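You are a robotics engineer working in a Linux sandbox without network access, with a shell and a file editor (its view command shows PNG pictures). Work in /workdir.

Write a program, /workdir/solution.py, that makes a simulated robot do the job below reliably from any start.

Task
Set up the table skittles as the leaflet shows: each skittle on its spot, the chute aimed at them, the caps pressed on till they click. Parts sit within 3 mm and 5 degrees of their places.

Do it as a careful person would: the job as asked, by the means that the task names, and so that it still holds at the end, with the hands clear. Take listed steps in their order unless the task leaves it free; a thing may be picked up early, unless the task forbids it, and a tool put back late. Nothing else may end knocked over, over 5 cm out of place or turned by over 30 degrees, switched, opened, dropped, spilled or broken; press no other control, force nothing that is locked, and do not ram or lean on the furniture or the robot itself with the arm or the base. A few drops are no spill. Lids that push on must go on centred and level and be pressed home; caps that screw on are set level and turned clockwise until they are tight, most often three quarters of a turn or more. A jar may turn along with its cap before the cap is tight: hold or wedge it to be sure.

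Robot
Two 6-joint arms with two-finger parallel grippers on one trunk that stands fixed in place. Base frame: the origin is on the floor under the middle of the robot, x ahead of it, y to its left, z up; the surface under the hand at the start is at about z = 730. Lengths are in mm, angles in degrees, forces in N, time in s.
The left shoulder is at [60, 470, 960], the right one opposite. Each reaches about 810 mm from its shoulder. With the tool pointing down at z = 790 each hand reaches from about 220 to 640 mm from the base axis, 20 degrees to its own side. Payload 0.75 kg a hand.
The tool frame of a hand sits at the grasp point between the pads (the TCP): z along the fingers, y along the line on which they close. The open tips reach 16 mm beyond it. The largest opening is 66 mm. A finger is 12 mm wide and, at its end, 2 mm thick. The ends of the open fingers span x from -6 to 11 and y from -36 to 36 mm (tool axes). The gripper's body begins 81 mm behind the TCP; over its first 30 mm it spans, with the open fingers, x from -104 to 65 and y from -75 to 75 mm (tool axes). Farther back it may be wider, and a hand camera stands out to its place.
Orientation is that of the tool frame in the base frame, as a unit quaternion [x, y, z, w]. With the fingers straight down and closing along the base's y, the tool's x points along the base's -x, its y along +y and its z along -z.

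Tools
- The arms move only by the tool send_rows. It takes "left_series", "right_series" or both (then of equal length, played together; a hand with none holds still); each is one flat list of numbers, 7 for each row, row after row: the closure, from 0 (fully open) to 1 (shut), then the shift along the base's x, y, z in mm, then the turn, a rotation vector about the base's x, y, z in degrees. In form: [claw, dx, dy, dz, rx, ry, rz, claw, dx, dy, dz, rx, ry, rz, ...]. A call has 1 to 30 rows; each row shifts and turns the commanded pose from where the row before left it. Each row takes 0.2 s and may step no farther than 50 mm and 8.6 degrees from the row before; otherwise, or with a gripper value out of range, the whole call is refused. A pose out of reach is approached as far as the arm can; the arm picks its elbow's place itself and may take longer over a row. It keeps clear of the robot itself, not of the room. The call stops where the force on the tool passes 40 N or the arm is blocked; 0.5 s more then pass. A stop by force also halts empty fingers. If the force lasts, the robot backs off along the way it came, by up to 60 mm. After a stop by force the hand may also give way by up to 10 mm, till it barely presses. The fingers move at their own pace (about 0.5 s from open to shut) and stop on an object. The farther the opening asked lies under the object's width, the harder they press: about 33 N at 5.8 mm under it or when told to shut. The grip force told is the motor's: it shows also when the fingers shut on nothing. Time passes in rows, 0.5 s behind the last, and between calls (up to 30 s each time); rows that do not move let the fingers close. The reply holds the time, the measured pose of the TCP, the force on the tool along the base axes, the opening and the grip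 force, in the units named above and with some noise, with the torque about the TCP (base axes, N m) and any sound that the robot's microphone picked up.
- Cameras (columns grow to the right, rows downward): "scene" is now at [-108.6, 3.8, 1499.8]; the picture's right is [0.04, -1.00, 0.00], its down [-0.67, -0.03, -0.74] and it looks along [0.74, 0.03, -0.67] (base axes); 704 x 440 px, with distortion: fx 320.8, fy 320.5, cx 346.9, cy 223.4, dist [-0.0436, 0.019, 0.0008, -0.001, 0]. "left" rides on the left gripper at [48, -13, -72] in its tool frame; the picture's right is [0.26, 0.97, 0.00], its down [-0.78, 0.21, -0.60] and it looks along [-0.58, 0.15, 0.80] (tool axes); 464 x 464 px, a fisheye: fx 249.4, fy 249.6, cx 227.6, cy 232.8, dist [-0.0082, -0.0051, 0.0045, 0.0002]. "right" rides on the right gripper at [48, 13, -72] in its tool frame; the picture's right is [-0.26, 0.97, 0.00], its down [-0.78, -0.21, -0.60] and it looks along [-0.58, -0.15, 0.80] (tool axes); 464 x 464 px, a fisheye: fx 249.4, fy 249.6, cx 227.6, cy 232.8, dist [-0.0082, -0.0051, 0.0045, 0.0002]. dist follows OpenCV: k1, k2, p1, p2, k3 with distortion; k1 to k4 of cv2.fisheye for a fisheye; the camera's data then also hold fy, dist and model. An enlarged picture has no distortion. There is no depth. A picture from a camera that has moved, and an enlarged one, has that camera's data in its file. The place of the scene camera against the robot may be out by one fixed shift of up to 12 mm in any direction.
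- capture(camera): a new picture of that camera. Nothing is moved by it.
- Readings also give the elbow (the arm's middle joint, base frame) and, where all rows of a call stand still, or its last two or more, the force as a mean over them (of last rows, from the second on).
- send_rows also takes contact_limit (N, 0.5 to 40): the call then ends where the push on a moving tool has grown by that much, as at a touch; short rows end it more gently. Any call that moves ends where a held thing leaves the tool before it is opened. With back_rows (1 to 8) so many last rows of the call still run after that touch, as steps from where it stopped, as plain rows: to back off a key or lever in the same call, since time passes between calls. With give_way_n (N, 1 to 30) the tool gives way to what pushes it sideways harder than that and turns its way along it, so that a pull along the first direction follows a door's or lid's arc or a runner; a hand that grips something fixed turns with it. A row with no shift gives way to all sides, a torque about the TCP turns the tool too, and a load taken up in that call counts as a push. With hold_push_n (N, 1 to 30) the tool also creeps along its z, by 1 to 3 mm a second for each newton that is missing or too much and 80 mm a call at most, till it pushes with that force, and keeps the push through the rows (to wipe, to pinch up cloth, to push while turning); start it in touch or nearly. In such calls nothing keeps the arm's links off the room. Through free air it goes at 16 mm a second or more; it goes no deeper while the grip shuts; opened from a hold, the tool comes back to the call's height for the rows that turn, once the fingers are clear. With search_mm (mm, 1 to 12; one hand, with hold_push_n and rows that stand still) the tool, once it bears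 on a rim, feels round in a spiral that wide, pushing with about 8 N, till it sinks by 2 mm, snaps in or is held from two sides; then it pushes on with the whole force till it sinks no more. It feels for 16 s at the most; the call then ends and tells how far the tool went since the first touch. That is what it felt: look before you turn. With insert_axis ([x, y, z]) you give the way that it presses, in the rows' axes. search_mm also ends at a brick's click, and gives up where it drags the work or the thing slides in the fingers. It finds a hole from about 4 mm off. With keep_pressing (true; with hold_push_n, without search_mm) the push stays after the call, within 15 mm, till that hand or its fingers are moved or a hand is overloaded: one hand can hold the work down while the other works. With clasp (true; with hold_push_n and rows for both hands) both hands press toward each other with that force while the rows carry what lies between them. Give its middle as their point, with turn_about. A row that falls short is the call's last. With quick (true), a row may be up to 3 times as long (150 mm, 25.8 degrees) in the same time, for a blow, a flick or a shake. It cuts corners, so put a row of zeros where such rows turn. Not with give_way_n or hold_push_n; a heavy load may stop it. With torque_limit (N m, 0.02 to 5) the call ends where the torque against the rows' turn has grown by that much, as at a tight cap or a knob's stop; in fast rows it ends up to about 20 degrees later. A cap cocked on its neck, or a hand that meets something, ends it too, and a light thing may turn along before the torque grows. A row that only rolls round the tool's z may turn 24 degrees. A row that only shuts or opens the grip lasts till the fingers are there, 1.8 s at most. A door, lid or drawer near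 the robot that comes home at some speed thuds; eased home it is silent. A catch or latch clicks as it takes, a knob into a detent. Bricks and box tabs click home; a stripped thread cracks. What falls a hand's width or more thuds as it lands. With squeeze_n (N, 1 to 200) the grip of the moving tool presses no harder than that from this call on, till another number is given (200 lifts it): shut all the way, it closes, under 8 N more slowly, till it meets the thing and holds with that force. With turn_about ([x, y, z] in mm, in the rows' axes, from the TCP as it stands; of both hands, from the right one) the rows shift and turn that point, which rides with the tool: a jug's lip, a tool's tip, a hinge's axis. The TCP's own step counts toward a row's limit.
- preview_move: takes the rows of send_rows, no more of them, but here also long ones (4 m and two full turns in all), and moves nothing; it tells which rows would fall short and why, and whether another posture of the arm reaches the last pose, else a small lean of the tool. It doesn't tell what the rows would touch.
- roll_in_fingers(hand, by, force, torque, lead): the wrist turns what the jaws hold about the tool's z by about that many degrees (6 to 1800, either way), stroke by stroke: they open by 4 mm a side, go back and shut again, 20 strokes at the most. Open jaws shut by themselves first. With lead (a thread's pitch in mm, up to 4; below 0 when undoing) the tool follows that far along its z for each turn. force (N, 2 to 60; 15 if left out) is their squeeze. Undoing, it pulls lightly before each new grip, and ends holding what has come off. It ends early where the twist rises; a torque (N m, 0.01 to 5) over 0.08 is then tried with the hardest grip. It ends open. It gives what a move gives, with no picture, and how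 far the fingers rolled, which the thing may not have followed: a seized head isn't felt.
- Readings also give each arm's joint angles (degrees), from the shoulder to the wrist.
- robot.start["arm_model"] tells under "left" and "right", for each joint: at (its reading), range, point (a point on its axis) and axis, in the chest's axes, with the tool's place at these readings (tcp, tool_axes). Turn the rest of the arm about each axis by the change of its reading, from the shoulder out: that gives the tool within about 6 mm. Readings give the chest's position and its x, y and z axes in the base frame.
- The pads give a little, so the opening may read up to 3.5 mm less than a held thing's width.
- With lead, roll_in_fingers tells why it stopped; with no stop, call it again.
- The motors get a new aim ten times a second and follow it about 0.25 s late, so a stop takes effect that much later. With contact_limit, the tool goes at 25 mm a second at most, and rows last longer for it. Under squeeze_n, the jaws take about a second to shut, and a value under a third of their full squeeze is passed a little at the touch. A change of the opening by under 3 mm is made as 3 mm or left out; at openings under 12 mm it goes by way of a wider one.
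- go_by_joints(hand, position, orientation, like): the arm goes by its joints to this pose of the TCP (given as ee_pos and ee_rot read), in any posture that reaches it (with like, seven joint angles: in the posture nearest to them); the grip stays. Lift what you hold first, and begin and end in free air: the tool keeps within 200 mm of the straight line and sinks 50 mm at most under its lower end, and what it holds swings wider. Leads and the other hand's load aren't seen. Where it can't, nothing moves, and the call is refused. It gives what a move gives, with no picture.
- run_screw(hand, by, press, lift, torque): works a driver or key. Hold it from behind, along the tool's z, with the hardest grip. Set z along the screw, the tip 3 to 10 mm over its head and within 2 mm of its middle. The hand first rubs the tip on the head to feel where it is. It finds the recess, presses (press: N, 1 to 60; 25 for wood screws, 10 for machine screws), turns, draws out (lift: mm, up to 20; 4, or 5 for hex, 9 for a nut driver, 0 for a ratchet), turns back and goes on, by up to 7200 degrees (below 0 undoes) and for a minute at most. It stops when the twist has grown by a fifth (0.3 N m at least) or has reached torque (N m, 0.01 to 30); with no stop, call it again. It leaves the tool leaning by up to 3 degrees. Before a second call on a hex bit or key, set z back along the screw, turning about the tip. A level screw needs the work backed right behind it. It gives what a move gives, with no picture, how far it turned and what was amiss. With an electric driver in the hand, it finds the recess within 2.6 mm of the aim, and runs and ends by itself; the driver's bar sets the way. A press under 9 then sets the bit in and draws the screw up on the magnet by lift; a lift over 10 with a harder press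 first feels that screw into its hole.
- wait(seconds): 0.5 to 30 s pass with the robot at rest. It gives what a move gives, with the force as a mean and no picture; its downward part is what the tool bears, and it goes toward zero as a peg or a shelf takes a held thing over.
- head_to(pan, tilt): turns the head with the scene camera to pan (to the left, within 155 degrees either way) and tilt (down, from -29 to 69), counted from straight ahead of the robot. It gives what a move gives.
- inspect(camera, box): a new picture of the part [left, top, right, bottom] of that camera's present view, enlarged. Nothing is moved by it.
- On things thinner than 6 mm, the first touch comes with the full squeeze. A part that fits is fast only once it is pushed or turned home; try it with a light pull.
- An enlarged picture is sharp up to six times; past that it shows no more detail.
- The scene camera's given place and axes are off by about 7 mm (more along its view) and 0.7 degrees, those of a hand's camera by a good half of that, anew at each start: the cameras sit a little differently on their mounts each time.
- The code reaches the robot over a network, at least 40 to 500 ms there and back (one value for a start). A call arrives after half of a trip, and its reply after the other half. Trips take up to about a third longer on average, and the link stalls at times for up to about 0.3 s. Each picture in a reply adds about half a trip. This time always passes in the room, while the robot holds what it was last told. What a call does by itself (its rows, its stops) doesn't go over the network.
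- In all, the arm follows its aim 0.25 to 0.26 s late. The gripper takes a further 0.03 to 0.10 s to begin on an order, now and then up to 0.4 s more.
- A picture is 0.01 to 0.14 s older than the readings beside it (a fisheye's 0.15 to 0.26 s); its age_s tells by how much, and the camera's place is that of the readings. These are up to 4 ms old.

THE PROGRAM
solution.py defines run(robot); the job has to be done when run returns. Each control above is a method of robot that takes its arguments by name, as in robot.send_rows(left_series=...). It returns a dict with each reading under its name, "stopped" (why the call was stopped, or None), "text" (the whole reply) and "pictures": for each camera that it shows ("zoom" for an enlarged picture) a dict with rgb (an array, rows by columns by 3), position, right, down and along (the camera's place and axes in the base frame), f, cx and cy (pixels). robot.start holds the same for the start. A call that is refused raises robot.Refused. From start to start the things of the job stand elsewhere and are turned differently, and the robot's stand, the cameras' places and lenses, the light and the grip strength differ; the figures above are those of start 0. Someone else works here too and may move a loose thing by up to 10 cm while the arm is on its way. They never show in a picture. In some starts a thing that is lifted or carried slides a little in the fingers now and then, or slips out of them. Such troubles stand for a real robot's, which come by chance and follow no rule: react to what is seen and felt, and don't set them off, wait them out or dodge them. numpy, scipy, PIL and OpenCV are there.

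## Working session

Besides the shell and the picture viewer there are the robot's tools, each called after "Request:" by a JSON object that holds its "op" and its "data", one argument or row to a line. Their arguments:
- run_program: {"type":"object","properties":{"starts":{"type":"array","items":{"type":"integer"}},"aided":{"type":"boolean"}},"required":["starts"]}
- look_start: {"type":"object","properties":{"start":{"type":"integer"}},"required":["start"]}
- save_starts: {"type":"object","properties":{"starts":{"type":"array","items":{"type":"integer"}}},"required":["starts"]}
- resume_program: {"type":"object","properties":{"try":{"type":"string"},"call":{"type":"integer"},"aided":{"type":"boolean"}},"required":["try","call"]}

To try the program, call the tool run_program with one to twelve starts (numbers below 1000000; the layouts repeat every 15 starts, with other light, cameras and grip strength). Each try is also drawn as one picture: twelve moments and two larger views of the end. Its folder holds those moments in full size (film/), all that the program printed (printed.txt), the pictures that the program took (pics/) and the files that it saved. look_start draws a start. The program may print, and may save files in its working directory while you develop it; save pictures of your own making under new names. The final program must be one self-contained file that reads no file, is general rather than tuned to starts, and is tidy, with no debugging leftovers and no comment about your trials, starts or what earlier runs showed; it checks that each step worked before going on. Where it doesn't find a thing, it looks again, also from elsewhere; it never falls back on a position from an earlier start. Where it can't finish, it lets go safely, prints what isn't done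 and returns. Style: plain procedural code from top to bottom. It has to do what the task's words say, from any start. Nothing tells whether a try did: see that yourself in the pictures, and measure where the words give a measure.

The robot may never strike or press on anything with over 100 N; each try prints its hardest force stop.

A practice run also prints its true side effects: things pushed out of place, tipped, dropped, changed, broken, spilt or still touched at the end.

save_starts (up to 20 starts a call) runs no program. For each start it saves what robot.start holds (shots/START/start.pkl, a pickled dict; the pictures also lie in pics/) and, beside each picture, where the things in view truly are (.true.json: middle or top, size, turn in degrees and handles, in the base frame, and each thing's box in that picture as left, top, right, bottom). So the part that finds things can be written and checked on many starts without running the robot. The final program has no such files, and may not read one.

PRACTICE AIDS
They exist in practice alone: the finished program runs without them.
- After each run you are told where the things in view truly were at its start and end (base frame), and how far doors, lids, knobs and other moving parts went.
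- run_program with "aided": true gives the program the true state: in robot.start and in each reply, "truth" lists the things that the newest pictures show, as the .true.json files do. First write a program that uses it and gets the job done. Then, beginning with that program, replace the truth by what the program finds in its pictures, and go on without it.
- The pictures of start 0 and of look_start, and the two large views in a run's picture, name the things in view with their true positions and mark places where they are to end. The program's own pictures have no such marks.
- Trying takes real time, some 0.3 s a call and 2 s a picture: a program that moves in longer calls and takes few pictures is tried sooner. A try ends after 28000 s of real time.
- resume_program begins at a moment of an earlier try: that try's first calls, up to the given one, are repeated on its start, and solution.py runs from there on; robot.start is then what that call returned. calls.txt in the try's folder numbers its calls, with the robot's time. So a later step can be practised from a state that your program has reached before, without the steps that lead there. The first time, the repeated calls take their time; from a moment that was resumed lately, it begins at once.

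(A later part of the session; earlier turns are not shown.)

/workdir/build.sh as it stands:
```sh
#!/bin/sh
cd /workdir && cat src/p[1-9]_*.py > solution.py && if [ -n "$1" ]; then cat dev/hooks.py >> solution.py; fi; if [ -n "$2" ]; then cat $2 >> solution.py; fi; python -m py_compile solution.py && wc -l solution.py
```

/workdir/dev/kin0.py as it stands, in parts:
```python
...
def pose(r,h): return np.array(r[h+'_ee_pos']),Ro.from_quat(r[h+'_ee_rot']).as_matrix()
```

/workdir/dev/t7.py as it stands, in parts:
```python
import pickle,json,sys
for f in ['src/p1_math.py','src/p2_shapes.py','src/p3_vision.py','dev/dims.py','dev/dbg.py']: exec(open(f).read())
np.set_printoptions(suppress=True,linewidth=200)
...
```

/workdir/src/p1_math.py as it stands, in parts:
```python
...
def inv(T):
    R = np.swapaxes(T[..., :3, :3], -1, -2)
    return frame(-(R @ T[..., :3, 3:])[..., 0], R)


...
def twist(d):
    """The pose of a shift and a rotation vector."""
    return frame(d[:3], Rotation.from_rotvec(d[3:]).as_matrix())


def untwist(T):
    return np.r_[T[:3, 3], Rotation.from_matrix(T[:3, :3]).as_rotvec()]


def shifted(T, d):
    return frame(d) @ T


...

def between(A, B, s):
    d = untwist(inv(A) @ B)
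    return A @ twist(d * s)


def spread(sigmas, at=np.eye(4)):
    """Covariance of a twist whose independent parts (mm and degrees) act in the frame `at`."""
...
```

```bash
cd /workdir && cat src/p5_find.py src/p6_plan.py
```

```text
# ---------------------------------------------------------------- finding the things

ROWS, COLUMNS, CORNER = 180, 340, np.array([180.0, -680.0])
PLACES = lattice(CORNER[0] + 4 * np.arange(ROWS), CORNER[1] + 4 * np.arange(COLUMNS), [TABLE])
STANDING = (4, 4, 0.7, 0.4, 0.4, 4)


def mosaic(left, right):
    """Joins two enlarged pictures that lie side by side."""
    scale = left['f'] / right['f']
    shift = (left['cx'] - scale * right['cx'], left['cy'] - scale * right['cy'])
    rows, columns = left['rgb'].shape[:2]
    size = (int(shift[0] + scale * columns), rows)
    rgb = cv2.warpAffine(right['rgb'], np.c_[np.eye(2) * scale, shift], size, borderMode=cv2.BORDER_REPLICATE)
    seam = int(shift[0] + columns) // 2
    rgb[:, :seam] = left['rgb'][:, :seam]
    return {**left, 'rgb': rgb}


def bodies(world, but=None):
    return [(BOARD, world['board'])] + [(KINDS[part['kind']]['shape'], part['T'])
                                        for part in world['parts'] if part is not but]


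def middle_of(part):
    return put(part['T'], KINDS[part['kind']]['shape']['middle'])


def over_board(world, points):
    return (abs(put(inv(world['board']), points)[..., :2]) < BOARD['high'][:2]).all(-1)


def has_colour(view, points, colour):
    P = put(inv(view['T']), points)
    return in_view(view, P) & (likeness(sample(view['rgb'], pixels(view, P)), colour) > 0.4)


def cells(points):
    """Groups of points that lie near each other."""
    keys = points[:, 0] // 90 * 100 + points[:, 1] // 90
    return [points[keys == key] for key in np.unique(keys)]


def best_board(view, diamonds, sigmas, turns):
    """The board's best fit, given guesses for the pose of its diamond."""
    fits = []
    for guess in diamonds:
        T = fit(view, DIAMOND, guess, sigmas, [], 10)['T']
        for turn in turns:
            fits.append(fit(view, BOARD, T @ frame(R=rot(2, turn)) @ frame(-SPOTS[0]), sigmas, [], 8))
    return max(fits, key=lambda found: found['count'], default=None)


def search_board(view):
    spots = PLACES + (DECK - TABLE) * UP
    spots = spots[has_colour(view, spots, COLOUR['red'])]
    around = np.mean([has_colour(view, spots + 20 * d, COLOUR['green']) for d in ring(6)], 0)
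    guesses = []
    for group in cells(spots[around > 0.4]):
        for yaw in np.arange(0, 90, 4) * DEG:
            poses = frame(group, rot(2, yaw))
            scores = sweep(view, DIAMOND, poses, 3)
            guesses.append((scores.max(), poses[scores.argmax()]))
    guesses = [T for _, T in sorted(guesses, key=lambda guess: -guess[0])[:2]]
    return best_board(view, guesses, (10, 10, 10, 1, 1, 5), np.arange(4) * np.pi / 2)


def candidates(view, world, kind, rest, places, taken):
    """Poses at which a part of this kind may rest, the likeliest first."""
    shape = KINDS[kind]['shape']
    middles = places + 0.7 * put(rest, shape['middle'])
    free = sample(taken, pixels(view, put(inv(view['T']), middles))) == 0
    places = places[free & has_colour(view, middles, shape['colour'])]
    if KINDS[kind]['round'] and abs(rest[2, 2]) > 0.99:
        yaws = [0]
    else:
        yaws = np.arange(0, np.pi if len(KINDS[kind]['turns']) == 2 else 2 * np.pi, 5 / shape['radius'])
    guesses = []
    for group in cells(places):
        for yaw in yaws:
            poses = frame(group, rot(2, yaw)) @ rest
            scores = sweep(view, shape, poses, 2.2, taken)
            guesses += zip(scores[scores > 0.33], poses[scores > 0.33])
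    return [T for _, T in sorted(guesses, key=lambda guess: -guess[0])]


def overlaps(others, shape, T):
    """Whether a part at T would lie inside one of the other bodies."""
    corners = np.vstack(shape['corners'])
    points = put(T, np.vstack([shape['middle'] + s * (corners - shape['middle']) for s in (0.1, 0.35, 0.6, 0.8)]))
    return any(((put(inv(pose), points) @ planes[:, :3].T + planes[:, 3]).max(1) < 0).any()
               for other, pose in others for planes in other['solids'])


def lies_loose(view, world, shape, T):
    """Whether the table or known things show around the foot of a part at T."""
    seen_at = inv(view['T']) @ T
    P, out = across(outline(shape, seen_at), seen_at)
    uv = pixels(view, P + 4 * out)[np.argsort(put(view['T'], P)[:, 2])]
    uv = uv[sample(silhouettes(view, [(shape, T)]), uv) == 0]
    uv = uv[:len(uv) // 2 + 1]
    known = sample(silhouettes(view, bodies(world)), uv) > 0
    return np.sum(known | (likeness(sample(view['rgb'], uv), COLOUR['table']) > 0.3)) > 0.8 * len(uv)


def missing(world, kind):
    return KINDS[kind]['count'] - sum(part['kind'] == kind for part in world['parts'])


def search_parts(view, world, kind, rest, places, screens, least):
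    """Adds the parts of this kind that rest so at these places and show at least that share of their outline."""
    shape, tried = KINDS[kind]['shape'], []
    nudges = frame(lattice(np.arange(-24.0, 25, 2), [0], [0]))
    for T in candidates(view, world, kind, rest, places, silhouettes(view, [*bodies(world)[1:], *screens])):
        middle, others = put(T, shape['middle']), [*bodies(world), *screens]
        if not missing(world, kind) or len(tried) > 30:
            break
        if any(norm(middle - other) < 0.3 * shape['radius'] + 4 for other in tried) or overlaps(others, shape, T):
            continue
        tried.append(middle)
        found = fit(view, shape, T, STANDING, others, 6)
        if not KINDS[kind]['round']:
            poses = found['T'] @ nudges
            found = fit(view, shape, poses[sweep(view, shape, poses, 1.5).argmax()], STANDING, others, 5)
        refuted = any(name == kind and norm(middle - place) < 10 for name, place in world['refuted'])
        if found['share'] < least or found['sight'] < 0.35 or refuted or overlaps(others, shape, found['T']):
            continue
        if not KINDS[kind]['round'] or lies_loose(view, world, shape, found['T']):
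            world['parts'].append({'kind': kind, 'T': found['T'], 'slot': None})


def search_missing(view, world, screens=()):
    """Seeks the missing parts: upright before fallen, clear sightings before poor ones, the table before the board."""
    aboard = over_board(world, PLACES)
    for way, least in ((0, 0.88), (0, 0.74), (1, 0.74), (2, 0.74), (3, 0.74)):
        for places in (PLACES[~aboard], PLACES[aboard] + (DECK - TABLE) * UP):
            known = None
            while known != len(world['parts']):
                known = len(world['parts'])
                for kind, about in KINDS.items():
                    if way < len(about['rests']) and missing(world, kind):
                        search_parts(view, world, kind, about['rests'][way], places, screens, least)


def square(size):
    return np.ones((size, size), np.uint8)


def clutter(view, world):
    """How high unknown things may stand at each place, and where the table's top lies."""
    rgb = cv2.GaussianBlur(view['rgb'], (0, 0), 1.2)
    table = (likeness(rgb, COLOUR['table']) > 0.3).astype(np.uint8)
    _, labels, sizes, _ = cv2.connectedComponentsWithStats(cv2.erode(table, square(9)))
    widest = (labels == 1 + sizes[1:, 4].argmax()).astype(np.uint8)
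    top = cv2.fillConvexPoly(np.zeros_like(table), cv2.convexHull(cv2.findNonZero(widest)), 1)
    known = cv2.dilate(silhouettes(view, bodies(world)), square(9))
    unknown = cv2.morphologyEx((1 - table) * (1 - known), cv2.MORPH_OPEN, square(4))
    unknown = cv2.morphologyEx(unknown, cv2.MORPH_CLOSE, square(5))
    labels = cv2.connectedComponents(unknown)[1]
    white = np.bincount(labels.ravel(), likeness(rgb, COLOUR['white']).ravel() > 0.3)
    paper = ((white > 0.4 * np.bincount(labels.ravel())) & (white > 2000))[labels] * unknown

    feet = pixels(view, put(inv(view['T']), PLACES))
    standing = np.flatnonzero(sample(unknown * top, feet))
    heights = np.zeros(len(PLACES), np.float32)
    for height in range(5, 300, 5):
        heights[standing] = height
        uv = pixels(view, put(inv(view['T']), PLACES[standing] + height * UP))
        standing = standing[sample(unknown, np.maximum(uv, 0)) > 0]
    heights, leans_back = heights.reshape(ROWS, -1), sample(paper, feet).reshape(ROWS, -1) > 0
    for i in range(1, ROWS):
        heights[i] = np.where(leans_back[i], np.minimum(heights[i], heights[i - 1] + 11), heights[i])
    return heights, sample(top, feet).reshape(ROWS, -1)


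# ---------------------------------------------------------------- planning

CELLS = lattice(CORNER[0] - 1 + 2 * np.arange(2 * ROWS), CORNER[1] - 1 + 2 * np.arange(2 * COLUMNS)).reshape(2 * ROWS, -1, 2)
BERTHS = ((2, np.inf), (6, 2.0), (12, 0.7), (22, 0.25))  # what it costs to come this near to a thing
TIPS = np.array([0, -14, 14, -22, 22, -30, 30]) * DEG
RELAY = 3.0


def cell_of(points):
    index = ((points[..., :2] - CELLS[0, 0]) / 2 + 0.5).astype(int)
    return np.clip(index[..., 0], 0, 2 * ROWS - 1), np.clip(index[..., 1], 0, 2 * COLUMNS - 1)


def raised(heights, things):
    """The height map with these bodies in it."""
    heights = heights.copy()
    for shape, T in things:
        for planes, corners in zip(shape['solids'], shape['corners']):
            rows, columns = cell_of(put(T, corners))
            patch = np.s_[rows.min():rows.max() + 1, columns.min():columns.max() + 1]
            normals = planes[:, :3] @ T[:3, :3].T
            slant = np.where(abs(normals[:, 2]) < 1e-6, 1e-6, normals[:, 2])
            z = (normals @ T[:3, 3] - planes[:, 3] - CELLS[patch] @ normals[:, :2].T) / slant
            top, bottom = np.where(slant > 0, z, np.inf).min(-1), np.where(slant < 0, z, -np.inf).max(-1)
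            heights[patch] = np.maximum(heights[patch], np.where(top > bottom, top, 0))
    return heights


def widened(heights, berth):
    return cv2.dilate(heights, cv2.getStructuringElement(cv2.MORPH_ELLIPSE, (berth + 1, berth + 1)))


def space_of(world, but=None):
    """Height maps of all things, widened by each berth."""
    heights = raised(TABLE + world['clutter'].repeat(2, 0).repeat(2, 1), bodies(world, but))
    return [widened(heights, berth) for berth, _ in BERTHS]


def hand_cost(arm, poses, points, space):
    """How awkward these tool poses are; infinite where the hand cannot come straight down to them."""
    q = joints_for(arm, poses)
    able = reachable(arm, q) & reachable(arm, joints_for(arm, shifted(poses, 90 * UP))) & (poses[:, 2, 2] < -0.55)
    q, T, costs = q[able], poses[able], np.full(len(poses), np.inf)
    tilt, slant = np.arccos(np.minimum(-T[:, 2, 2], 1)), np.arccos(T[:, 2, :3] @ unit(arm['mount'][:3, 3]))
    cost = 0.4 * (tilt / (35 * DEG)) ** 2 + 0.6 * (slant / (60 * DEG)) ** 2
    cost += (np.maximum(50 * DEG - q[:, 2], 0) / (25 * DEG)) ** 2
    cost += 0.05 * np.maximum(np.maximum(LIMITS[0] - q, q - LIMITS[1])[:, 3:].max(1) / DEG + 12, 0)
    skin = put(T, points)
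    cell = cell_of(skin)
    for (berth, price), heights in zip(BERTHS, space):
        headroom = np.minimum(berth, 1.5 + 0.2 * (16 - points[:, 2]))
        cost[(skin[..., 2] - headroom < heights[cell]).any(1)] += price
    costs[able] = cost
    return costs


def options(arm, kind, T, holds, space, tips=(0,)):
    """For each grip on a part at T, the least cost and the tool pose that has it.

    A bar that is out of reach from above can be gripped askew; it then tips into line with the closing fingers.
    """
    about = KINDS[kind]
    pivots = frame(put(holds, [(PAD, 0, 8)])[:, 0])
    rolls = frame(R=rot(0, tips))[:, None, None]
    poses = (T @ about['turns'][:, None] @ pivots @ rolls @ inv(pivots) @ holds).reshape(-1, len(holds), 4, 4)
    level = np.broadcast_to(abs((T @ about['turns'])[:, 2, 1]) < 0.12, (len(tips), len(about['turns']))).ravel()
    costs = np.full(poses.shape[:2], np.inf)
    space = [raised(space[0], [(about['shape'], T)]), *space[1:]]
    costs[level] = hand_cost(arm, poses[level].reshape(-1, 4, 4), about['hand'], space).reshape(-1, len(holds))
    costs += np.repeat([0.6 * bool(tip) + (tip / (30 * DEG)) ** 2 for tip in tips], len(about['turns']))[:, None]
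    return costs.min(0), poses[costs.argmin(0), np.arange(len(holds))]


def grip_prices(kind):
    """Grips far from a part's balance point cost more, and so do those that hide a skittle from the camera."""
    about = KINDS[kind]
    points = put(about['grips'], [(PAD, 0, 8)])[:, 0]
    return ((points[:, 0] - about['balance']) / 75) ** 2 + 0.6 * (points[:, 2] < about['shape']['high'][2] - 45) * about['round']


def stations(world, kind, rests, space):
    """Poses on bare, level ground near both arms at which a part can be set down."""
    about, found = KINDS[kind], []
    places = lattice(np.arange(250.0, 640, 15), np.arange(-240.0, 241, 15), [TABLE])
    places += np.outer(over_board(world, places), (DECK - TABLE) * UP)
    places = places[np.argsort(np.maximum(*[norm(places - shoulder(hand)) for hand in SIDE]))]
    hollows = -widened(-space[0] * (CELLS[..., 0] > 235) * world['top'].repeat(2, 0).repeat(2, 1), 16)
    for rest in rests:
        corners = put(rest, np.vstack(about['shape']['corners']))
        low, high = corners.min(0), corners.max(0)
        footprint = lattice(*[np.linspace(low[i], high[i], 2 + int((high[i] - low[i]) / 12)) for i in (0, 1)], [0])
        upright = about['round'] and abs(rest[2, 2]) > 0.99
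        for yaw in [0] if upright else np.arange(0, 180 if len(about['turns']) == 2 else 360, 30) * DEG:
            poses = frame(places, rot(2, yaw))
            cell = cell_of(put(poses, footprint))
            poses = poses[((space[3][cell] < places[:, 2:] + 1) & (hollows[cell] > places[:, 2:] - 1)).all(1)]
            for _ in range(8 if upright else 3):
                found += list(poses[:1] @ rest)
                poses = poses[norm(poses[:, :3, 3] - poses[:1, :3, 3]) > 60]
    return found


def plan(arms, world, part, target, space):
    """The cheapest way to bring a part to the target, or to any station if that is None.

    Gives its cost and its first leg: the arm, the tool pose at which it grips, the grip, and where it sets the part.
    """
    kind = part['kind']
    about, prices = KINDS[kind], grip_prices(kind)
    tips = TIPS if lean(part['T']) < 0.1 and not about['round'] else (0,)
    starts = [options(arm, kind, part['T'], about['grips'], space, tips) for arm in arms.values()]
    if kind == 'ball':
        starts = [(0 * prices + costs.min(), poses[[costs.argmin()] * len(prices)]) for costs, poses in starts]
    first = np.concatenate([costs + prices for costs, _ in starts])
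    if not np.isfinite(first).any():
        return np.inf, None

    def costs_at(T):
        return np.concatenate([options(arm, kind, T, about['grips'], space)[0] for arm in arms.values()])

    stops, costs, to_go = [], np.zeros((0, len(first))), np.zeros(0)
    if target is not None:
        stops, costs, to_go = [target], costs_at(target)[None], np.zeros(1)
    if target is None or not (first + costs).min() <= first.min() + costs.min() + RELAY:
        rests = [rest for i, rest in enumerate(about['rests']) if i == 0 or rest[2, :3] @ part['T'][2, :3] > 0.95]
        spare = stations(world, kind, rests, space)
        stops, costs = stops + spare, np.vstack([costs, *map(costs_at, spare)])
        to_go = np.r_[to_go, np.full(len(spare), 0 if target is None else np.inf)]
        for _ in range(3):
            arrival = (costs + to_go[:, None]).min(0, initial=np.inf)
            to_go = np.minimum(to_go, RELAY + (costs + np.tile(prices, 2) + arrival).min(1))
    totals = first + costs + to_go[:, None]
    if not np.isfinite(totals).any():
        return np.inf, None
    stop, grip = np.unravel_index(totals.argmin(), totals.shape)
    side, grip = divmod(grip, len(prices))
    arm, hold = list(arms.values())[side], about['grips'][grip]
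    end = options(arm, kind, stops[stop], hold[None], space)[1][0]
    return totals.min(), {'arm': arm, 'start': starts[side][1][grip], 'hold': hold, 'to': end @ inv(hold),
                          'arrives': target is not None and stop == 0}


def choose(arms, world, slot):
    """The part to move next for a slot, its first leg, and its target: the slot, or None to get it out of the way."""
    target = world['board'] @ slot['T']
    loose = sorted((part for part in world['parts'] if part['slot'] is None),
                   key=lambda part: norm(middle_of(part) - target[:3, 3]))
    on_it = [part for part in loose if overlaps([(KINDS[slot['kind']]['shape'], target)], KINDS[part['kind']]['shape'], part['T'])]
    if on_it and (len(on_it) > 1 or on_it[0]['kind'] != slot['kind']):
        return on_it[-1], plan(arms, world, on_it[-1], None, space_of(world, on_it[-1]))[1], None
    wanted = on_it or [part for part in loose if part['kind'] == slot['kind']]
    best = (np.inf, None, None, None)
    for part in wanted:
        cost, leg = plan(arms, world, part, target, space_of(world, part))
        best = min(best, (cost, part, leg, target), key=lambda choice: choice[0])
        if best[0] < 1.5 + RELAY:
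            return best[1:]
    for part in wanted[:2]:
        near = sorted(loose, key=lambda other: norm(middle_of(other) - middle_of(part)))[1:4]
        for other in near:
            cleared = {**world, 'parts': [rest for rest in world['parts'] if rest is not other]}
            cost = plan(arms, cleared, part, target, space_of(cleared, part))[0] + RELAY
            if cost < best[0]:
                extra, leg = plan(arms, world, other, None, space_of(world, other))
                best = min(best, (cost + extra, other, leg, None), key=lambda choice: choice[0])
    return best[1:]


def route(arm, T, space):
    """Joint angles from where the arm is, up and over all things to above T, and how high above T they end."""
    points = hand_points(66 * (1 - arm['claw']))
    if arm['load']:
        points = np.vstack([points, put(arm['load']['held'], KINDS[arm['load']['kind']]['shape']['edges'][:, :3])])
    A = tool_pose(arm, arm['goal'])
    heights = [max(TABLE + 120 - put(end, points)[:, 2].min(), least) for end, least in ((A, 0), (T, 15))]
    up, down = column(arm, A, heights[0]), column(arm, T, heights[1])
    halfway = tool_pose(arm, (up[-1] + down[-1]) / 2)
    inward, best = unit((shoulder(arm['hand']) - halfway[:3, 3]) * [1, 1, 0]), (-np.inf, [])
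    for higher, nearer in sorted(lattice([0, 40, 80, 140], [0, 50, 110]), key=sum):
        via = joints_for(arm, shifted(halfway, higher * UP + nearer * inward))
        if reachable(arm, via):
            skin = put(tool_pose(arm, np.vstack([np.linspace(up[-1], via, 16), np.linspace(via, down[-1], 16)])), points)
            cell = cell_of(skin)
            merit = sum(min((skin[..., 2] - layer[cell]).min(), 20) for layer in space[1:])
            best = max(best, (merit, [via]), key=lambda choice: choice[0])
    return up[1:] + best[1], heights[1]


def travel(robot, arm, T, space):
    approach, height = route(arm, T, space)
    lower(robot, arm, T, height, approach, 1.0)
```

```bash
cd /workdir && cat src/p7_survey.py src/p8_skills.py src/p9_main.py dev/hooks.py dev/dbg.py dev/load.py
```

```text
# ---------------------------------------------------------------- surveying and calibrating

def scene_view(robot, world):
    view = mosaic(*[view_of(robot.inspect(camera='scene', box=box)['pictures']['zoom']) for box in world['boxes']])
    return {**view, 'T': world['level'] @ view['T']}


def levelled(board):
    return frame((*board[:2, 3], DECK), rot(2, heading(board)))


def new_world(robot):
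    """Turns the head to the table and finds the board, whose top then serves as the level."""
    for tilt in (48, 44, 52):
        robot.head_to(pan=0, tilt=tilt)
        view = view_of(robot.capture(camera='scene')['pictures']['scene'])
        uv = pixels(view, put(inv(view['T']), [(200, 540, TABLE), (200, -600, TABLE), (840, 0, TABLE + 70)]))
        (left, bottom), (right, _), (_, top) = np.clip(uv, 0, np.array(view['rgb'].shape[1::-1]) - 1).astype(int).tolist()
        middle = (left + right) // 2
        world = {'boxes': ([left, top, middle + 4, bottom], [middle - 4, top, right, bottom]),
                 'level': np.eye(4), 'parts': [], 'refuted': []}
        found = search_board(scene_view(robot, world))
        if found and found['share'] > 0.6:
            return {**world, 'board': levelled(found['T']), 'level': levelled(found['T']) @ inv(found['T'])}
    raise Trouble('the board was not found')


def settled(world, kind, T):
    """The resting pose that is nearest to a fitted one."""
    about = KINDS[kind]
    middle = put(T, about['shape']['middle'])
    rest = max(about['rests'], key=lambda rest: -abs(rest[2, 2] - T[2, 2]) + (0 if about['round'] else rest[2, 1] * T[2, 1]))
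    axis = 0 if abs(rest[2, 0]) < 0.5 else 2
    yaw = np.arctan2(T[1, axis], T[0, axis]) - np.arctan2(rest[1, axis], rest[0, axis])
    return frame((*middle[:2], DECK if over_board(world, middle) else TABLE), rot(2, yaw)) @ rest


def astray(kind, A, B):
    """How far a part's marks at the pose A lie to the side of those at B, and how far above."""
    gaps = put(A, KINDS[kind]['marks']) - put(B, KINDS[kind]['marks'])
    return norm(gaps[:, :2]).max(), gaps[:, 2].max()


def survey(robot, world):
    """Follows the board and the known parts in the scene camera, and seeks the others."""
    view = scene_view(robot, world)
    found = fit(view, BOARD, world['board'], STANDING, bodies(world)[1:], 8)
    if found['share'] < 0.62:
        found = max(found, search_board(view) or found, key=lambda choice: choice['share'])
    board = levelled(found['T'])
    for part in world['parts']:
        if over_board(world, middle_of(part)):
            part['T'] = board @ inv(world['board']) @ part['T']
    world['board'], kept = board, []
    for part in world['parts']:
        found = fit(view, KINDS[part['kind']]['shape'], part['T'], STANDING, bodies(world, part), 5)
        if found['sight'] < 0.3 or (part['slot'] and found['share'] > 0.4 and astray(part['kind'], found['T'], part['T'])[0] < 3):
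            kept.append(part)
        elif found['share'] > 0.65:
            part.update(T=settled(world, part['kind'], found['T']), slot=None)
            kept.append(part)
    world['parts'] = kept
    search_missing(view, world)
    world['clutter'], world['top'] = clutter(view, world)


def viewpoints(arm, world, space, aim, scatter):
    """Tool poses well clear of all things, from which the hand's camera looks at about this point."""
    rng, count = np.random.default_rng(0), 3000
    azimuth, tilt, roll = rng.uniform((-np.pi, 0, -np.pi), (np.pi, 0.75, np.pi), (count, 3)).T
    R = rot(2, azimuth) @ rot(1, tilt) @ DOWN @ rot(2, roll)
    back = arm['mount'][:3, 3] + np.outer(rng.uniform(220, 420, count), arm['mount'][:3, 2])
    poses = frame(aim + rng.uniform(-1, 1, (count, 1)) * scatter - (R @ back[..., None])[..., 0], R)
    q, p = joints_for(arm, poses), poses[:, :3, 3]
    poses = poses[reachable(arm, q) & (q[:, 2] > 45 * DEG) & (q[:, 4] > 25 * DEG) & (abs(q[:, 5]) < 160 * DEG)
                  & (p[:, 2] > TABLE + 155) & (p[:, 2] < TABLE + 240) & (p[:, 0] > 240) & (abs(p[:, 1]) < 400)]
    skin = put(poses, hand_points(66)[::3])
    return poses[(skin[..., 2] - 40 > widened(space[3], 36)[cell_of(skin)]).all(1)]


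def sight_board(view, world, fingers, wide):
    """The board as a hand's camera sees it. A wide search turns the camera about till the diamond fits."""
    guess, sigmas = world['board'], (10, 10, 10, 3, 3, 3)
    if wide:
        swings = np.arange(-15, 15, 0.6) * DEG
        turns = Rotation.from_rotvec(lattice(swings, swings, np.arange(-9, 10, 3) * DEG)).as_matrix()
        poses = view['T'] @ frame(R=turns) @ inv(view['T']) @ guess @ frame(SPOTS[0])
        guess = best_board(view, [poses[sweep(view, DIAMOND, poses, 3).argmax()]], sigmas, [0])['T']
    others = [(shape, guess @ inv(world['board']) @ T) for shape, T in bodies(world)[1:]]
    return fit(view, BOARD, guess, sigmas, [*others, fingers], 12, view['T'][:3, 3])


def fit_arm(arm, sightings, board):
    """Sets the errors of the arm's foot, joints and tool so that all sightings show the board in one place."""
    sigmas = np.r_[15, 15, 4, np.array([0.7, 0.7, 1.5, 4, 4, 4, 4, 4, 4]) * DEG, 1.5, 1.5, 1.5, np.full(3, 0.7 * DEG)]
    centre = frame(board[:3, 3])

    def errors(x):
        arm.update(base=centre @ twist((x * sigmas)[:6]) @ inv(centre), offsets=(x * sigmas)[6:12], tool=twist((x * sigmas)[12:]))
        return np.concatenate([x] + [weight @ untwist(inv(tool_pose(arm, q) @ arm['mount'] @ seen) @ board)
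                                     for q, seen, weight in sightings])

    errors(least_squares(errors, np.zeros(18), loss='soft_l1', f_scale=2.5).x)


def calibrate(robot, arm, world):
    """Looks at the board from poses that differ in all joints, to learn where the hand truly is."""
    space, sightings, visited = space_of(world), [], [arm['q']]
    while len(sightings) < 10 and len(visited) < 18:
        wide = len(sightings) < 3
        aim, scatter = put(world['board'], SPOTS[0] * wide), world['board'][:3, 0] * 170 * (not wide)
        poses = viewpoints(arm, world, space, aim, scatter)
        gaps = norm((joints_for(arm, poses)[:, None] - visited) * [2, 2, 1.5, 1, 1, 0.5]).min(1)
        travel(robot, arm, poses[gaps.argmax() if sightings else norm(poses[:, :3, 3] - aim).argmin()], space)
        view, fingers = look(robot, arm)
        visited.append(arm['q'])
        found = sight_board(view, world, fingers, wide)
        if found['share'] > 0.55 and found['count'] > 70:
            seen = inv(view['T']) @ found['T']
            doubt = 4 * np.linalg.inv(found['info']) + spread((0.6, 0.6, 0.6, 0.15, 0.15, 0.15), inv(seen))
            sightings.append((arm['q'], seen, np.linalg.cholesky(np.linalg.inv(doubt)).T))
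            fit_arm(arm, sightings, world['board'])
    park(robot, arm, space)
    if len(sightings) < 6:
        raise Trouble(f"the {arm['hand']} hand's camera does not find the board")


def park(robot, arm, space):
    """Takes the arm out of the scene camera's way."""
    q = backward(arm['hand'], PARKING[arm['hand']])
    if abs(arm['goal'] - q).max() > 6 * DEG:
        glide(robot, arm, [*route(arm, tool_pose(arm, q), space)[0], q])
    if not arm['anchored']:
        anchor(robot, arm)


# ---------------------------------------------------------------- picking and placing

def clearance(kind, T, tool):
    """How far the tool must rise for its finger tips to be above a part at T."""
    about = KINDS[kind]
    return put(T, np.vstack(about['shape']['corners']))[:, 2].max() - put(tool, about['hand'])[:, 2].min() + 3


def see_load(view, fingers, arm):
    """Measures how the held part sits in the fingers."""
    load, tool = arm['load'], fingers[1]
    shape, pivot = KINDS[load['kind']]['shape'], frame((PAD, 0, 8))
    to_camera = inv(view['T']) @ tool

    def follow(held):
        prior = spread((3, 0.7, 3, 2.5, 5, 2.5), inv(held) @ pivot)
        return track(view, shape, to_camera @ held, prior, [(fingers[0], to_camera)], 5)

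    found = follow(load['held'])
    if found['share'] < 0.85:
        slides = lattice(np.arange(-15, 16, 1.5), [0], np.arange(-6, 16, 1.5))
        guesses = []
        for angle in np.arange(-39, 40, 3) * DEG:
            poses = pivot @ frame(slides, rot(1, angle)) @ inv(pivot) @ load['held']
            scores = sweep(view, shape, tool @ poses, 1, silhouettes(view, [fingers]))
            guesses.append((scores.max(), poses[scores.argmax()]))
        other = follow(max(guesses, key=lambda guess: guess[0])[1])
        found = other if other['share'] > found['share'] + 0.1 else found
    if arm['opening'] < 6 or found['share'] < 0.4:
        raise Trouble(f"the {load['kind']} is not in the fingers as it should be")
    load['held'] = inv(to_camera) @ found['T']


def load_pose(arm):
    return tool_pose(arm, arm['q']) @ arm['load']['held']


def pick(robot, world, part, leg, space):
    """Comes down on a part, steering by the hand's camera, grips it and lifts it."""
    arm, kind, about = leg['arm'], part['kind'], KINDS[part['kind']]
    T, grip = part['T'], inv(part['T']) @ leg['start']
    clear = clearance(kind, T, leg['start'])
    arm['claw'] = 1 - about['opening'] / 66
    travel(robot, arm, shifted(leg['start'], (clear + 22) * UP), space)
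    for height, drop, reach in ((clear, 22, 11), (0, clear, 5)):
        view, fingers = look(robot, arm)
        found = fit(view, about['shape'], T, (5, 5, 1, 0.4, 0.4, 3), [*bodies(world, part), fingers], reach)
        if found['share'] < 0.65:
            world['parts'] = [other for other in world['parts'] if other is not part]
            search_missing(view, world, [fingers])
            raise Trouble(f'the {kind} is not where it was seen')
        T = found['T']
        lower(robot, arm, shifted(T @ grip, height * UP), drop)
    for _ in range(3):
        if norm((tool_pose(arm, arm['q']) - T @ grip)[:3, 3]) < 1.8:
            break
        lower(robot, arm, T @ grip, 8)
    set_fingers(robot, arm, 0)
    if not about['width'] - 9 < arm['opening'] < about['width'] + 6:
        raise Trouble(f'the grip missed the {kind}')
    arm['load'] = {'kind': kind, 'held': inv(leg['hold']) @ shifted(np.eye(4), (0, 0, 0))}
    rise(robot, arm, 20)
    see_load(*look(robot, arm), arm)


def align(robot, arm, to, height, tolerance):
    """Bobs the held part up and down till it hangs over the pose `to`, this high above it."""
    for attempt in range(7):
        side, above = astray(arm['load']['kind'], load_pose(arm), to)
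        if side < tolerance + 0.1 * attempt and abs(above - height) < 1.2 + 0.2 * attempt:
            break
        lower(robot, arm, shifted(to, height * UP) @ inv(arm['load']['held']), 8, learn=0.7)


def see_place(robot, arm, world, part, to):
    """Looks at the held part and at the board; gives the pose `to` on the board as this hand must aim at it."""
    view, fingers = look(robot, arm)
    see_load(view, fingers, arm)
    others = [*bodies(world, part)[1:], fingers, (KINDS[part['kind']]['shape'], load_pose(arm))]
    found = fit(view, BOARD, world['board'], (4, 4, 2, 0.7, 0.7, 1), others, 8, to[:3, 3])
    if found['share'] < 0.5 or found['count'] < 25:
        raise Trouble('the board is not where it was seen')
    return found['T'] @ inv(world['board']) @ to


def press(robot, arm, to):
    """Pushes the held cap straight down, harder step by step; tells whether it clicked."""
    idle, push = arm['force'], np.zeros(3)
    for force in np.arange(5, 46, 4):
        push[2] = -force
        q = joints_for(arm, shifted(to, min(astray('cap', load_pose(arm), to)[1] - 2, 9) * UP) @ inv(arm['load']['held']))
        levers = (tool_pose(arm, q + 1e-4 * np.eye(6))[:, :3, 3] - tool_pose(arm, q)[:3, 3]) / 1e-4
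        arm['goal'] = q
        if 'click' in play(robot, arm, [q + arm['bias'] + arm['way'] * SLACK + levers @ push / STIFFNESS] * 2):
            return True
        felt = arm['force'] - idle
        if felt[2] > 31:
            break
        push[:2] += 0.4 * felt[:2]
    return False


def mate(robot, arm, world, part, to, aim, slot):
    """Threads the held part on its pins and brings it home."""
    kind, entry = part['kind'], slot['entry']
    for _ in range(5):
        align(robot, arm, aim, entry + 2.5, 0.7)
        if kind == 'cap':
            if press(robot, arm, aim):
                return
        else:
            lower(robot, arm, shifted(aim, (entry - 9) * UP) @ inv(arm['load']['held']), 11, learn=0)
            aim = see_place(robot, arm, world, part, to)
            if astray(kind, load_pose(arm), aim)[1] < entry - 4:
                for height, drop in ((10, entry - 19), (0, 10)):
                    lower(robot, arm, shifted(aim, height * UP) @ inv(arm['load']['held']), drop, learn=0)
                return
        lower(robot, arm, shifted(aim, (entry + 5) * UP) @ inv(arm['load']['held']), 8, learn=0)
        aim = see_place(robot, arm, world, part, to)
    raise Trouble(f'the {kind} does not go on')


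def release(robot, arm, to):
    kind = arm['load']['kind']
    set_fingers(robot, arm, KINDS[kind]['opening'])
    arm['load'] = None
    rise(robot, arm, clearance(kind, to, tool_pose(arm, arm['goal'])) + 8)


def set_down(robot, arm, part, to, space):
    """Sets the held part down on bare ground."""
    travel(robot, arm, shifted(to, 20 * UP) @ inv(arm['load']['held']), space)
    see_load(*look(robot, arm), arm)
    lower(robot, arm, to @ inv(arm['load']['held']), 20)
    align(robot, arm, to, 0, 5)
    release(robot, arm, to)
    part['T'] = to


def put_in(robot, arm, world, part, to, slot, space):
    """Sets the held part in its slot, lets go and checks how it sits."""
    kind, entry = part['kind'], slot['entry']
    travel(robot, arm, shifted(to, (entry + 28) * UP) @ inv(arm['load']['held']), space)
    aim = see_place(robot, arm, world, part, to)
    lower(robot, arm, shifted(aim, (entry + 6) * UP) @ inv(arm['load']['held']), 22)
    aim = see_place(robot, arm, world, part, to)
    if entry:
        mate(robot, arm, world, part, to, aim, slot)
    else:
        align(robot, arm, aim, 0.3, 1.0)
    release(robot, arm, aim)
    view, fingers = look(robot, arm)
    shape, shift = KINDS[kind]['shape'], aim @ inv(to)
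    others = [(other, shift @ T) for other, T in bodies(world, part)] + [fingers]
    board = fit(view, BOARD, others[0][1], (3, 3, 2, 0.7, 0.7, 1), [*others[1:], (shape, aim)], 5, aim[:3, 3])['T']
    found = fit(view, shape, board @ inv(world['board']) @ to, (3, 3, 0.3, 0.4, 0.4, 2), [(BOARD, board), *others[1:]], 5)
    part['T'] = world['board'] @ inv(board) @ found['T']
    if found['share'] < 0.5 or astray(kind, part['T'], to)[0] > 2.0:
        raise Trouble(f'the {kind} does not sit in its place')
    part['slot'] = slot


def move(robot, arms, world, part, leg, target, slot):
    """Brings a part to its slot, in several legs if need be, or out of the way if there is no target."""
    space = space_of(world, part)
    for _ in range(4):
        arm = leg['arm']
        pick(robot, world, part, leg, space)
        if leg['arrives']:
            return put_in(robot, arm, world, part, leg['to'], slot, space)
        set_down(robot, arm, part, leg['to'], space)
        leg = None if target is None else plan(arms, world, part, target, space)[1]
        if not leg:
            return
        if leg['arm'] is not arm:
            park(robot, arm, space_of(world))


# ---------------------------------------------------------------- the job

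def open_slots(world):
    """The empty slots in the leaflet's order: the near rail before the far one, else the far slots first."""
    def order(slot):
        place = (world['board'] @ slot['T'])[:3, 3]
        return slot['step'], place[0] if slot['kind'] == 'rail' else -min(norm(place - shoulder(hand)) for hand in SIDE)

    return sorted((slot for slot in SLOTS if not any(part['slot'] is slot for part in world['parts'])), key=order)


def recover(robot, arm, world):
    """Lets go of whatever the hand holds and lifts it clear."""
    set_fingers(robot, arm, max(arm['opening'] + 16, 30) if arm['opening'] < 50 else 66)
    arm['load'] = None


def run(robot):
    arms = {hand: new_arm(robot.start, hand) for hand in SIDE}
    for arm in arms.values():
        anchor(robot, arm)
    world = new_world(robot)
    survey(robot, world)
    for arm in arms.values():
        calibrate(robot, arm, world)
    failures = 0
    while failures < 3:
        survey(robot, world)
        if not open_slots(world):
            break
        slot = open_slots(world)[0]
        part, leg, target = choose(arms, world, slot)
        try:
            if not leg:
                raise Trouble(f"no way to the {slot['kind']}")
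            move(robot, arms, world, part, leg, target, slot)
        except Trouble as trouble:
            print(trouble)
            failures += 1
            for arm in arms.values():
                recover(robot, arm, world)
        for arm in arms.values():
            park(robot, arm, space_of(world))
    print('not done:', [slot['kind'] for slot in open_slots(world)])


import os, pickle, time
np.set_printoptions(suppress=True, linewidth=200, precision=1)
DBG = dict(n=0, t=0, view=None, items=[], log=open('log.txt', 'w'), state=[], tag='')
def log(*a): print('%4d %5.0f' % (DBG['n'], DBG['t']), *a, file=DBG['log'], flush=True)
def shape_name(s):
    return next((k for k, a in KINDS.items() if a['shape'] is s), 'board' if s is BOARD else 'other')
def flush_view():
    if DBG['view'] is not None and DBG['items']:
        v = DBG['view']; DBG['state'].append((DBG['vn'], v['T'], DBG['items']))
    DBG['view'] = None; DBG['items'] = []
class Spy:
    def __init__(s, robot): s.robot = robot; s.start = robot.start; s.Refused = robot.Refused
    def __getattr__(s, name):
        def call(**kw):
            r = getattr(s.robot, name)(**kw); DBG['n'] += 1; DBG['t'] = r.get('time_s', DBG['t']); DBG['reply'] = r
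            if r.get('truth'): DBG['truth'] = r['truth']
            extra = [l for l in r['text'].split('\n') if not l.startswith(('time_s', 'left_', 'right_', 'chest', 'head'))]
            if name == 'send_rows' and (extra or r['stopped']): log('   TEXT', extra, r['stopped'])
            return r
        return call
def wrap(name, before=None, after=None):
    f = globals()[name]
    def g(*a, **k):
        if before: before(*a, **k)
        r = f(*a, **k)
        if after: after(r, *a, **k)
        return r
    globals()[name] = g
def _look(r, robot, arm): flush_view(); DBG['view'] = r[0]; DBG['vn'] = DBG['n']; DBG['items'] = [('fingers', arm['opening'], inv(r[0]['T']) @ r[1][1])]
wrap('look', after=_look)
def _scene(r, robot, world): flush_view()
wrap('scene_view', after=_scene)
def _track(r, view, shape, T0, prior, others, reach):
    if DBG['view'] is not None and not DBG.get('mute'):
        d = put(r['T'], shape['middle']) - put(T0, shape['middle']); R = view['T'][:3, :3]
        a = R @ r['T'][:3, :3] @ untwist(inv(T0) @ r['T'])[3:] / DEG
        DBG['items'].append((shape_name(shape), T0, r['T']))
        log('   fit', shape_name(shape), 'share %.2f sight %.2f n %.0f' % (r['share'], r['sight'], r['count']), R @ d, a)
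wrap('track', after=_track)
wrap('search_missing', lambda *a: DBG.update(mute=True), lambda *a: DBG.update(mute=False))
def _lower(r, robot, arm, T, height, *a, **k):
    A = tool_pose(arm, arm['q'])
    log('   lower %.0f' % height, 'miss', A[:3, 3] - T[:3, 3], 'rot %.1f' % (norm(untwist(inv(A) @ T)[3:]) / DEG), 'F', arm['force'])
wrap('lower', after=_lower)
wrap('set_fingers', after=lambda r, robot, arm, o: log('   fingers', o, arm['opening'], 'F', arm['force']))
def _pick(robot, world, part, leg, space):
    T = leg['start']; DBG['hold'] = leg['hold']
    log('PICK', part['kind'], leg['arm']['hand'], middle_of(part), 'hold', leg['hold'][:3, 3], 'tilt %.0f tip %.0f' % (np.arccos(-T[2, 2]) / DEG, np.arcsin(T[2, 1]) / DEG), 'q', (joints_for(leg['arm'], T) / DEG).round(), '->', leg['to'][:3, 3], leg['arrives'])
wrap('pick', _pick)
def _load(r, view, fingers, arm):
    P = frame((PAD, 0, 8)); d = untwist(inv(P) @ arm['load']['held'] @ DBG['hold'] @ P); log('   in hand', d[:3], d[3:] / DEG, 'open', arm['opening'])
wrap('see_load', after=_load)
def _placed(r, robot, arm, world, part, to, slot, space):
    log('PLACED', part['kind'], (inv(world['board']) @ part['T'])[:3, 3] - slot['T'][:3, 3], 'yaw %.1f' % (untwist(inv(to) @ part['T'])[5] / DEG))
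wrap('put_in', lambda robot, arm, world, part, to, *a: log('PUT q', (joints_for(arm, to @ inv(arm['load']['held'])) / DEG).round()), _placed)
wrap('set_down', lambda *a: log('SET'))
wrap('release', lambda robot, arm, to: log('   release', np.array(astray(arm['load']['kind'], load_pose(arm), to)), 'F', arm['force']))
def _play(r, robot, arm, aims):
    if DBG.get('press'): log('   press', load_pose(arm)[:3, 3] - DBG['press'][0][:3, 3], 'F', arm['force'] - DBG['press'][1])
wrap('play', after=_play)
wrap('press', lambda robot, arm, to: DBG.update(press=(to, arm['force'])), lambda *a: DBG.update(press=None))
def _fit_arm(r, arm, sightings, board):
    e = np.array([untwist(inv(frame(tool_pose(arm, q)[:3, 3])) @ tool_pose(arm, q) @ arm['mount'] @ s @ inv(board) @ frame(tool_pose(arm, q)[:3, 3])) for q, s, w in sightings])
    DBG.setdefault('cal', {})[arm['hand']] = (sightings, board, {k: v for k, v in arm.items()})
    if len(sightings) in (6, 10): log('CAL', arm['hand'], arm['offsets'] / DEG, 'base', put(arm['base'], board[:3, 3]) - board[:3, 3], untwist(arm['base'])[3:] / DEG, 'tool', arm['tool'][:3, 3], 'res', norm(e[:, :3]), (norm(e[:, 3:]) / DEG).round(2).max())
wrap('fit_arm', after=_fit_arm)
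def _survey(r, robot, world):
    log('SURVEY', world['board'][:2, 3], '%.1f' % (heading(world['board']) / DEG), 'missing', [k for k in KINDS if missing(world, k)], 'fallen', [p['kind'] for p in world['parts'] if lean(p['T']) > 0.3 and p['kind'] != 'ball'], 'filled', sum(bool(p['slot']) for p in world['parts']))
    DBG['state'].append((DBG['n'], 'world', pickle.dumps({**world, 'clutter': None, 'top': None})))
wrap('survey', after=_survey)
_print = print
def print(*a, **k):
    if 'file' not in k: log('PRINT', *a)
    _print(*a, **k)
_run = run
def run(robot):
    try: _run(Spy(robot))
    finally:
        flush_view(); pickle.dump((DBG['state'], DBG.get('cal')), open('state.pkl', 'wb'))
def overlay(v,items,scale=2,gamma=.7,others=()):
    im=(255*(np.clip(v['rgb'],0,255)[...,::-1]/255.)**gamma).astype('u1'); im=cv2.resize(im,None,fx=scale,fy=scale,interpolation=cv2.INTER_CUBIC)
    for shape,T in items:
        E=outline(shape,T); P,n=across(E,T)
        k=in_view(v,P,0)&~blocked(P*.98,[o for o in list(items)+list(others) if o[1] is not T],.7); E,P,n=E[k],P[k],n[k]
        if not len(E): continue
        o,w=edge_steps(v,E,P,n,3); good=(w*np.exp(-.5*(o/.85)**2)).sum(1)
        for (x,y),g in zip((pixels(v,P)+.5)*scale-.5,good):
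            cv2.circle(im,(int(round(x*4)),int(round(y*4))),4,(0,255,0) if g>.15 else (255,0,255),-1,cv2.LINE_AA,2)
    return im
def grid(ims,cols):
    h=max(i.shape[0] for i in ims); w=max(i.shape[1] for i in ims); M=np.zeros(((len(ims)+cols-1)//cols*h,cols*w,3),'u1')
    for k,i in enumerate(ims):
        r,c=divmod(k,cols); M[r*h:r*h+i.shape[0],c*w:c*w+i.shape[1]]=i
    return M
def loadpic(path):
    import json
    j=json.load(open(path+'.json')); j['rgb']=cv2.imread(path+'.png')[...,::-1]; return view_of(j)
import pickle,glob,time,sys,json
for f in sorted(glob.glob('src/p*.py'))+['dev/dbg.py']: exec(compile(open(f).read(),f,'exec'))
np.set_printoptions(suppress=True,linewidth=200,precision=2)
```

View /workdir/start0/pics/000_scene.png

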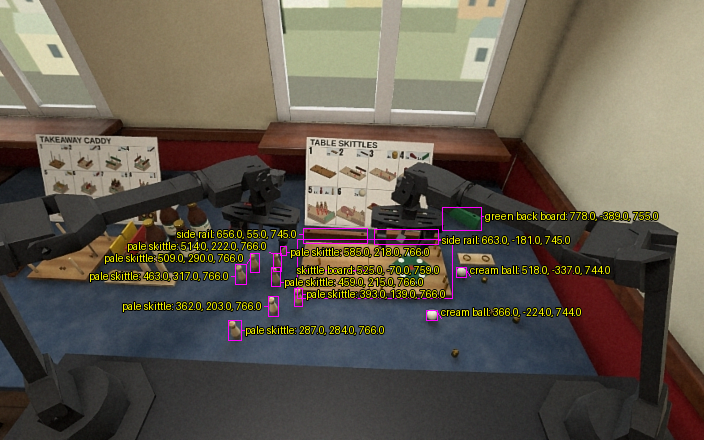

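```bash
cd /workdir && python - <<'E'
import re
s=open('src/p7_survey.py').read()
s=s.replace("""    rest = max(about['rests'], key=lambda rest: -abs(rest[2, 2] - T[2, 2]) + (0 if about['round'] else rest[2, 1] * T[2, 1]))
""","""    T = max(T @ about['turns'], key=lambda pose: max(rest[2, :3] @ pose[2, :3] for rest in about['rests']) + 0.01 * np.allclose(pose, T))
    rest = max(about['rests'], key=lambda rest: rest[2, :3] @ T[2, :3])
""")
open('src/p7_survey.py','w').write(s)
s=open('src/p8_skills.py').read()
s=s.replace(" @ shifted(np.eye(4), (0, 0, 0))","")
open('src/p8_skills.py','w').write(s)
s=open('src/p1_math.py').read()
s=s.replace('''def between(A, B, s):
    d = untwist(inv(A) @ B)
    return A @ twist(d * s)


''','')
open('src/p1_math.py','w').write(s)
E
./build.sh dev
```

```text
1492 solution.py
```

Request:
{"op": "run_program", "data": {
  "starts": [0]
}}

```text
start 0: the program ran to its end; ended at 543 s after 234 calls; force stops 0; side effects: none; picture: runs/012_start0/film.png
truly, at the start (base frame, mm): skittle board middle [525.0, -70.0, 759.0], turned -90.0 degrees; side rail middle [656.0, 55.0, 745.0], turned -92.0 degrees; side rail middle [663.0, -181.0, 745.0], turned -92.0 degrees; green back board middle [778.0, -389.0, 755.0], turned 44.0 degrees; red chute middle [733.0, 377.0, 762.0], turned 153.0 degrees; pale skittle middle [514.0, 222.0, 766.0], turned 55.0 degrees; pale skittle middle [459.0, 215.0, 766.0], turned 146.0 degrees; pale skittle middle [463.0, 317.0, 766.0], turned 124.0 degrees; pale skittle middle [585.0, 218.0, 766.0], turned -116.0 degrees; red skittle middle [638.0, 224.0, 766.0], turned -178.0 degrees; pale skittle middle [509.0, 290.0, 766.0], turned -72.0 degrees; pale skittle middle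 [362.0, 203.0, 766.0], turned 10.0 degrees; pale skittle middle [393.0, 139.0, 766.0], turned -105.0 degrees; pale skittle middle [287.0, 284.0, 766.0], turned -173.0 degrees; cream ball middle [518.0, -337.0, 744.0], turned -151.0 degrees; cream ball middle [366.0, -224.0, 744.0], turned -175.0 degrees
truly, at the end (base frame, mm): skittle board middle [524.0, -70.0, 759.0], turned -90.0 degrees; side rail middle [592.0, -181.0, 763.0], turned -90.0 degrees; side rail middle [439.0, -180.0, 763.0], turned -90.0 degrees; green back board middle [778.0, -389.0, 755.0], turned 44.0 degrees; red chute middle [733.0, 377.0, 762.0], turned 153.0 degrees; pale skittle middle [514.0, 222.0, 766.0], turned 55.0 degrees; pale skittle middle [459.0, 215.0, 766.0], turned 146.0 degrees; pale skittle middle [463.0, 317.0, 766.0], turned 124.0 degrees; pale skittle middle [585.0, 218.0, 766.0], turned -116.0 degrees; red skittle middle [638.0, 224.0, 766.0], turned -178.0 degrees; pale skittle middle [509.0, 290.0, 766.0], turned -72.0 degrees; pale skittle middle [362.0, 203.0, 766.0], turned 10.0 degrees; pale skittle middle [393.0, 139.0, 766.0], turned -105.0 degrees; pale skittle middle [287.0, 284.0, 766.0], turned -173.0 degrees; cream ball middle [518.0, -337.0, 744.0], turned -151.0 degrees; cream ball middle [366.0, -224.0, 744.0], turned -175.0 degrees
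the rail does not sit in its place
the rail does not go on
the rail is not where it was seen
not done: ['rail', 'cap', 'cap', 'cap', 'cap', 'chute', 'back board', 'pale skittle', 'pale skittle', 'pale skittle', 'pale skittle', 'red skittle', 'pale skittle', 'pale skittle', 'pale skittle', 'pale skittle', 'ball', 'ball']
```

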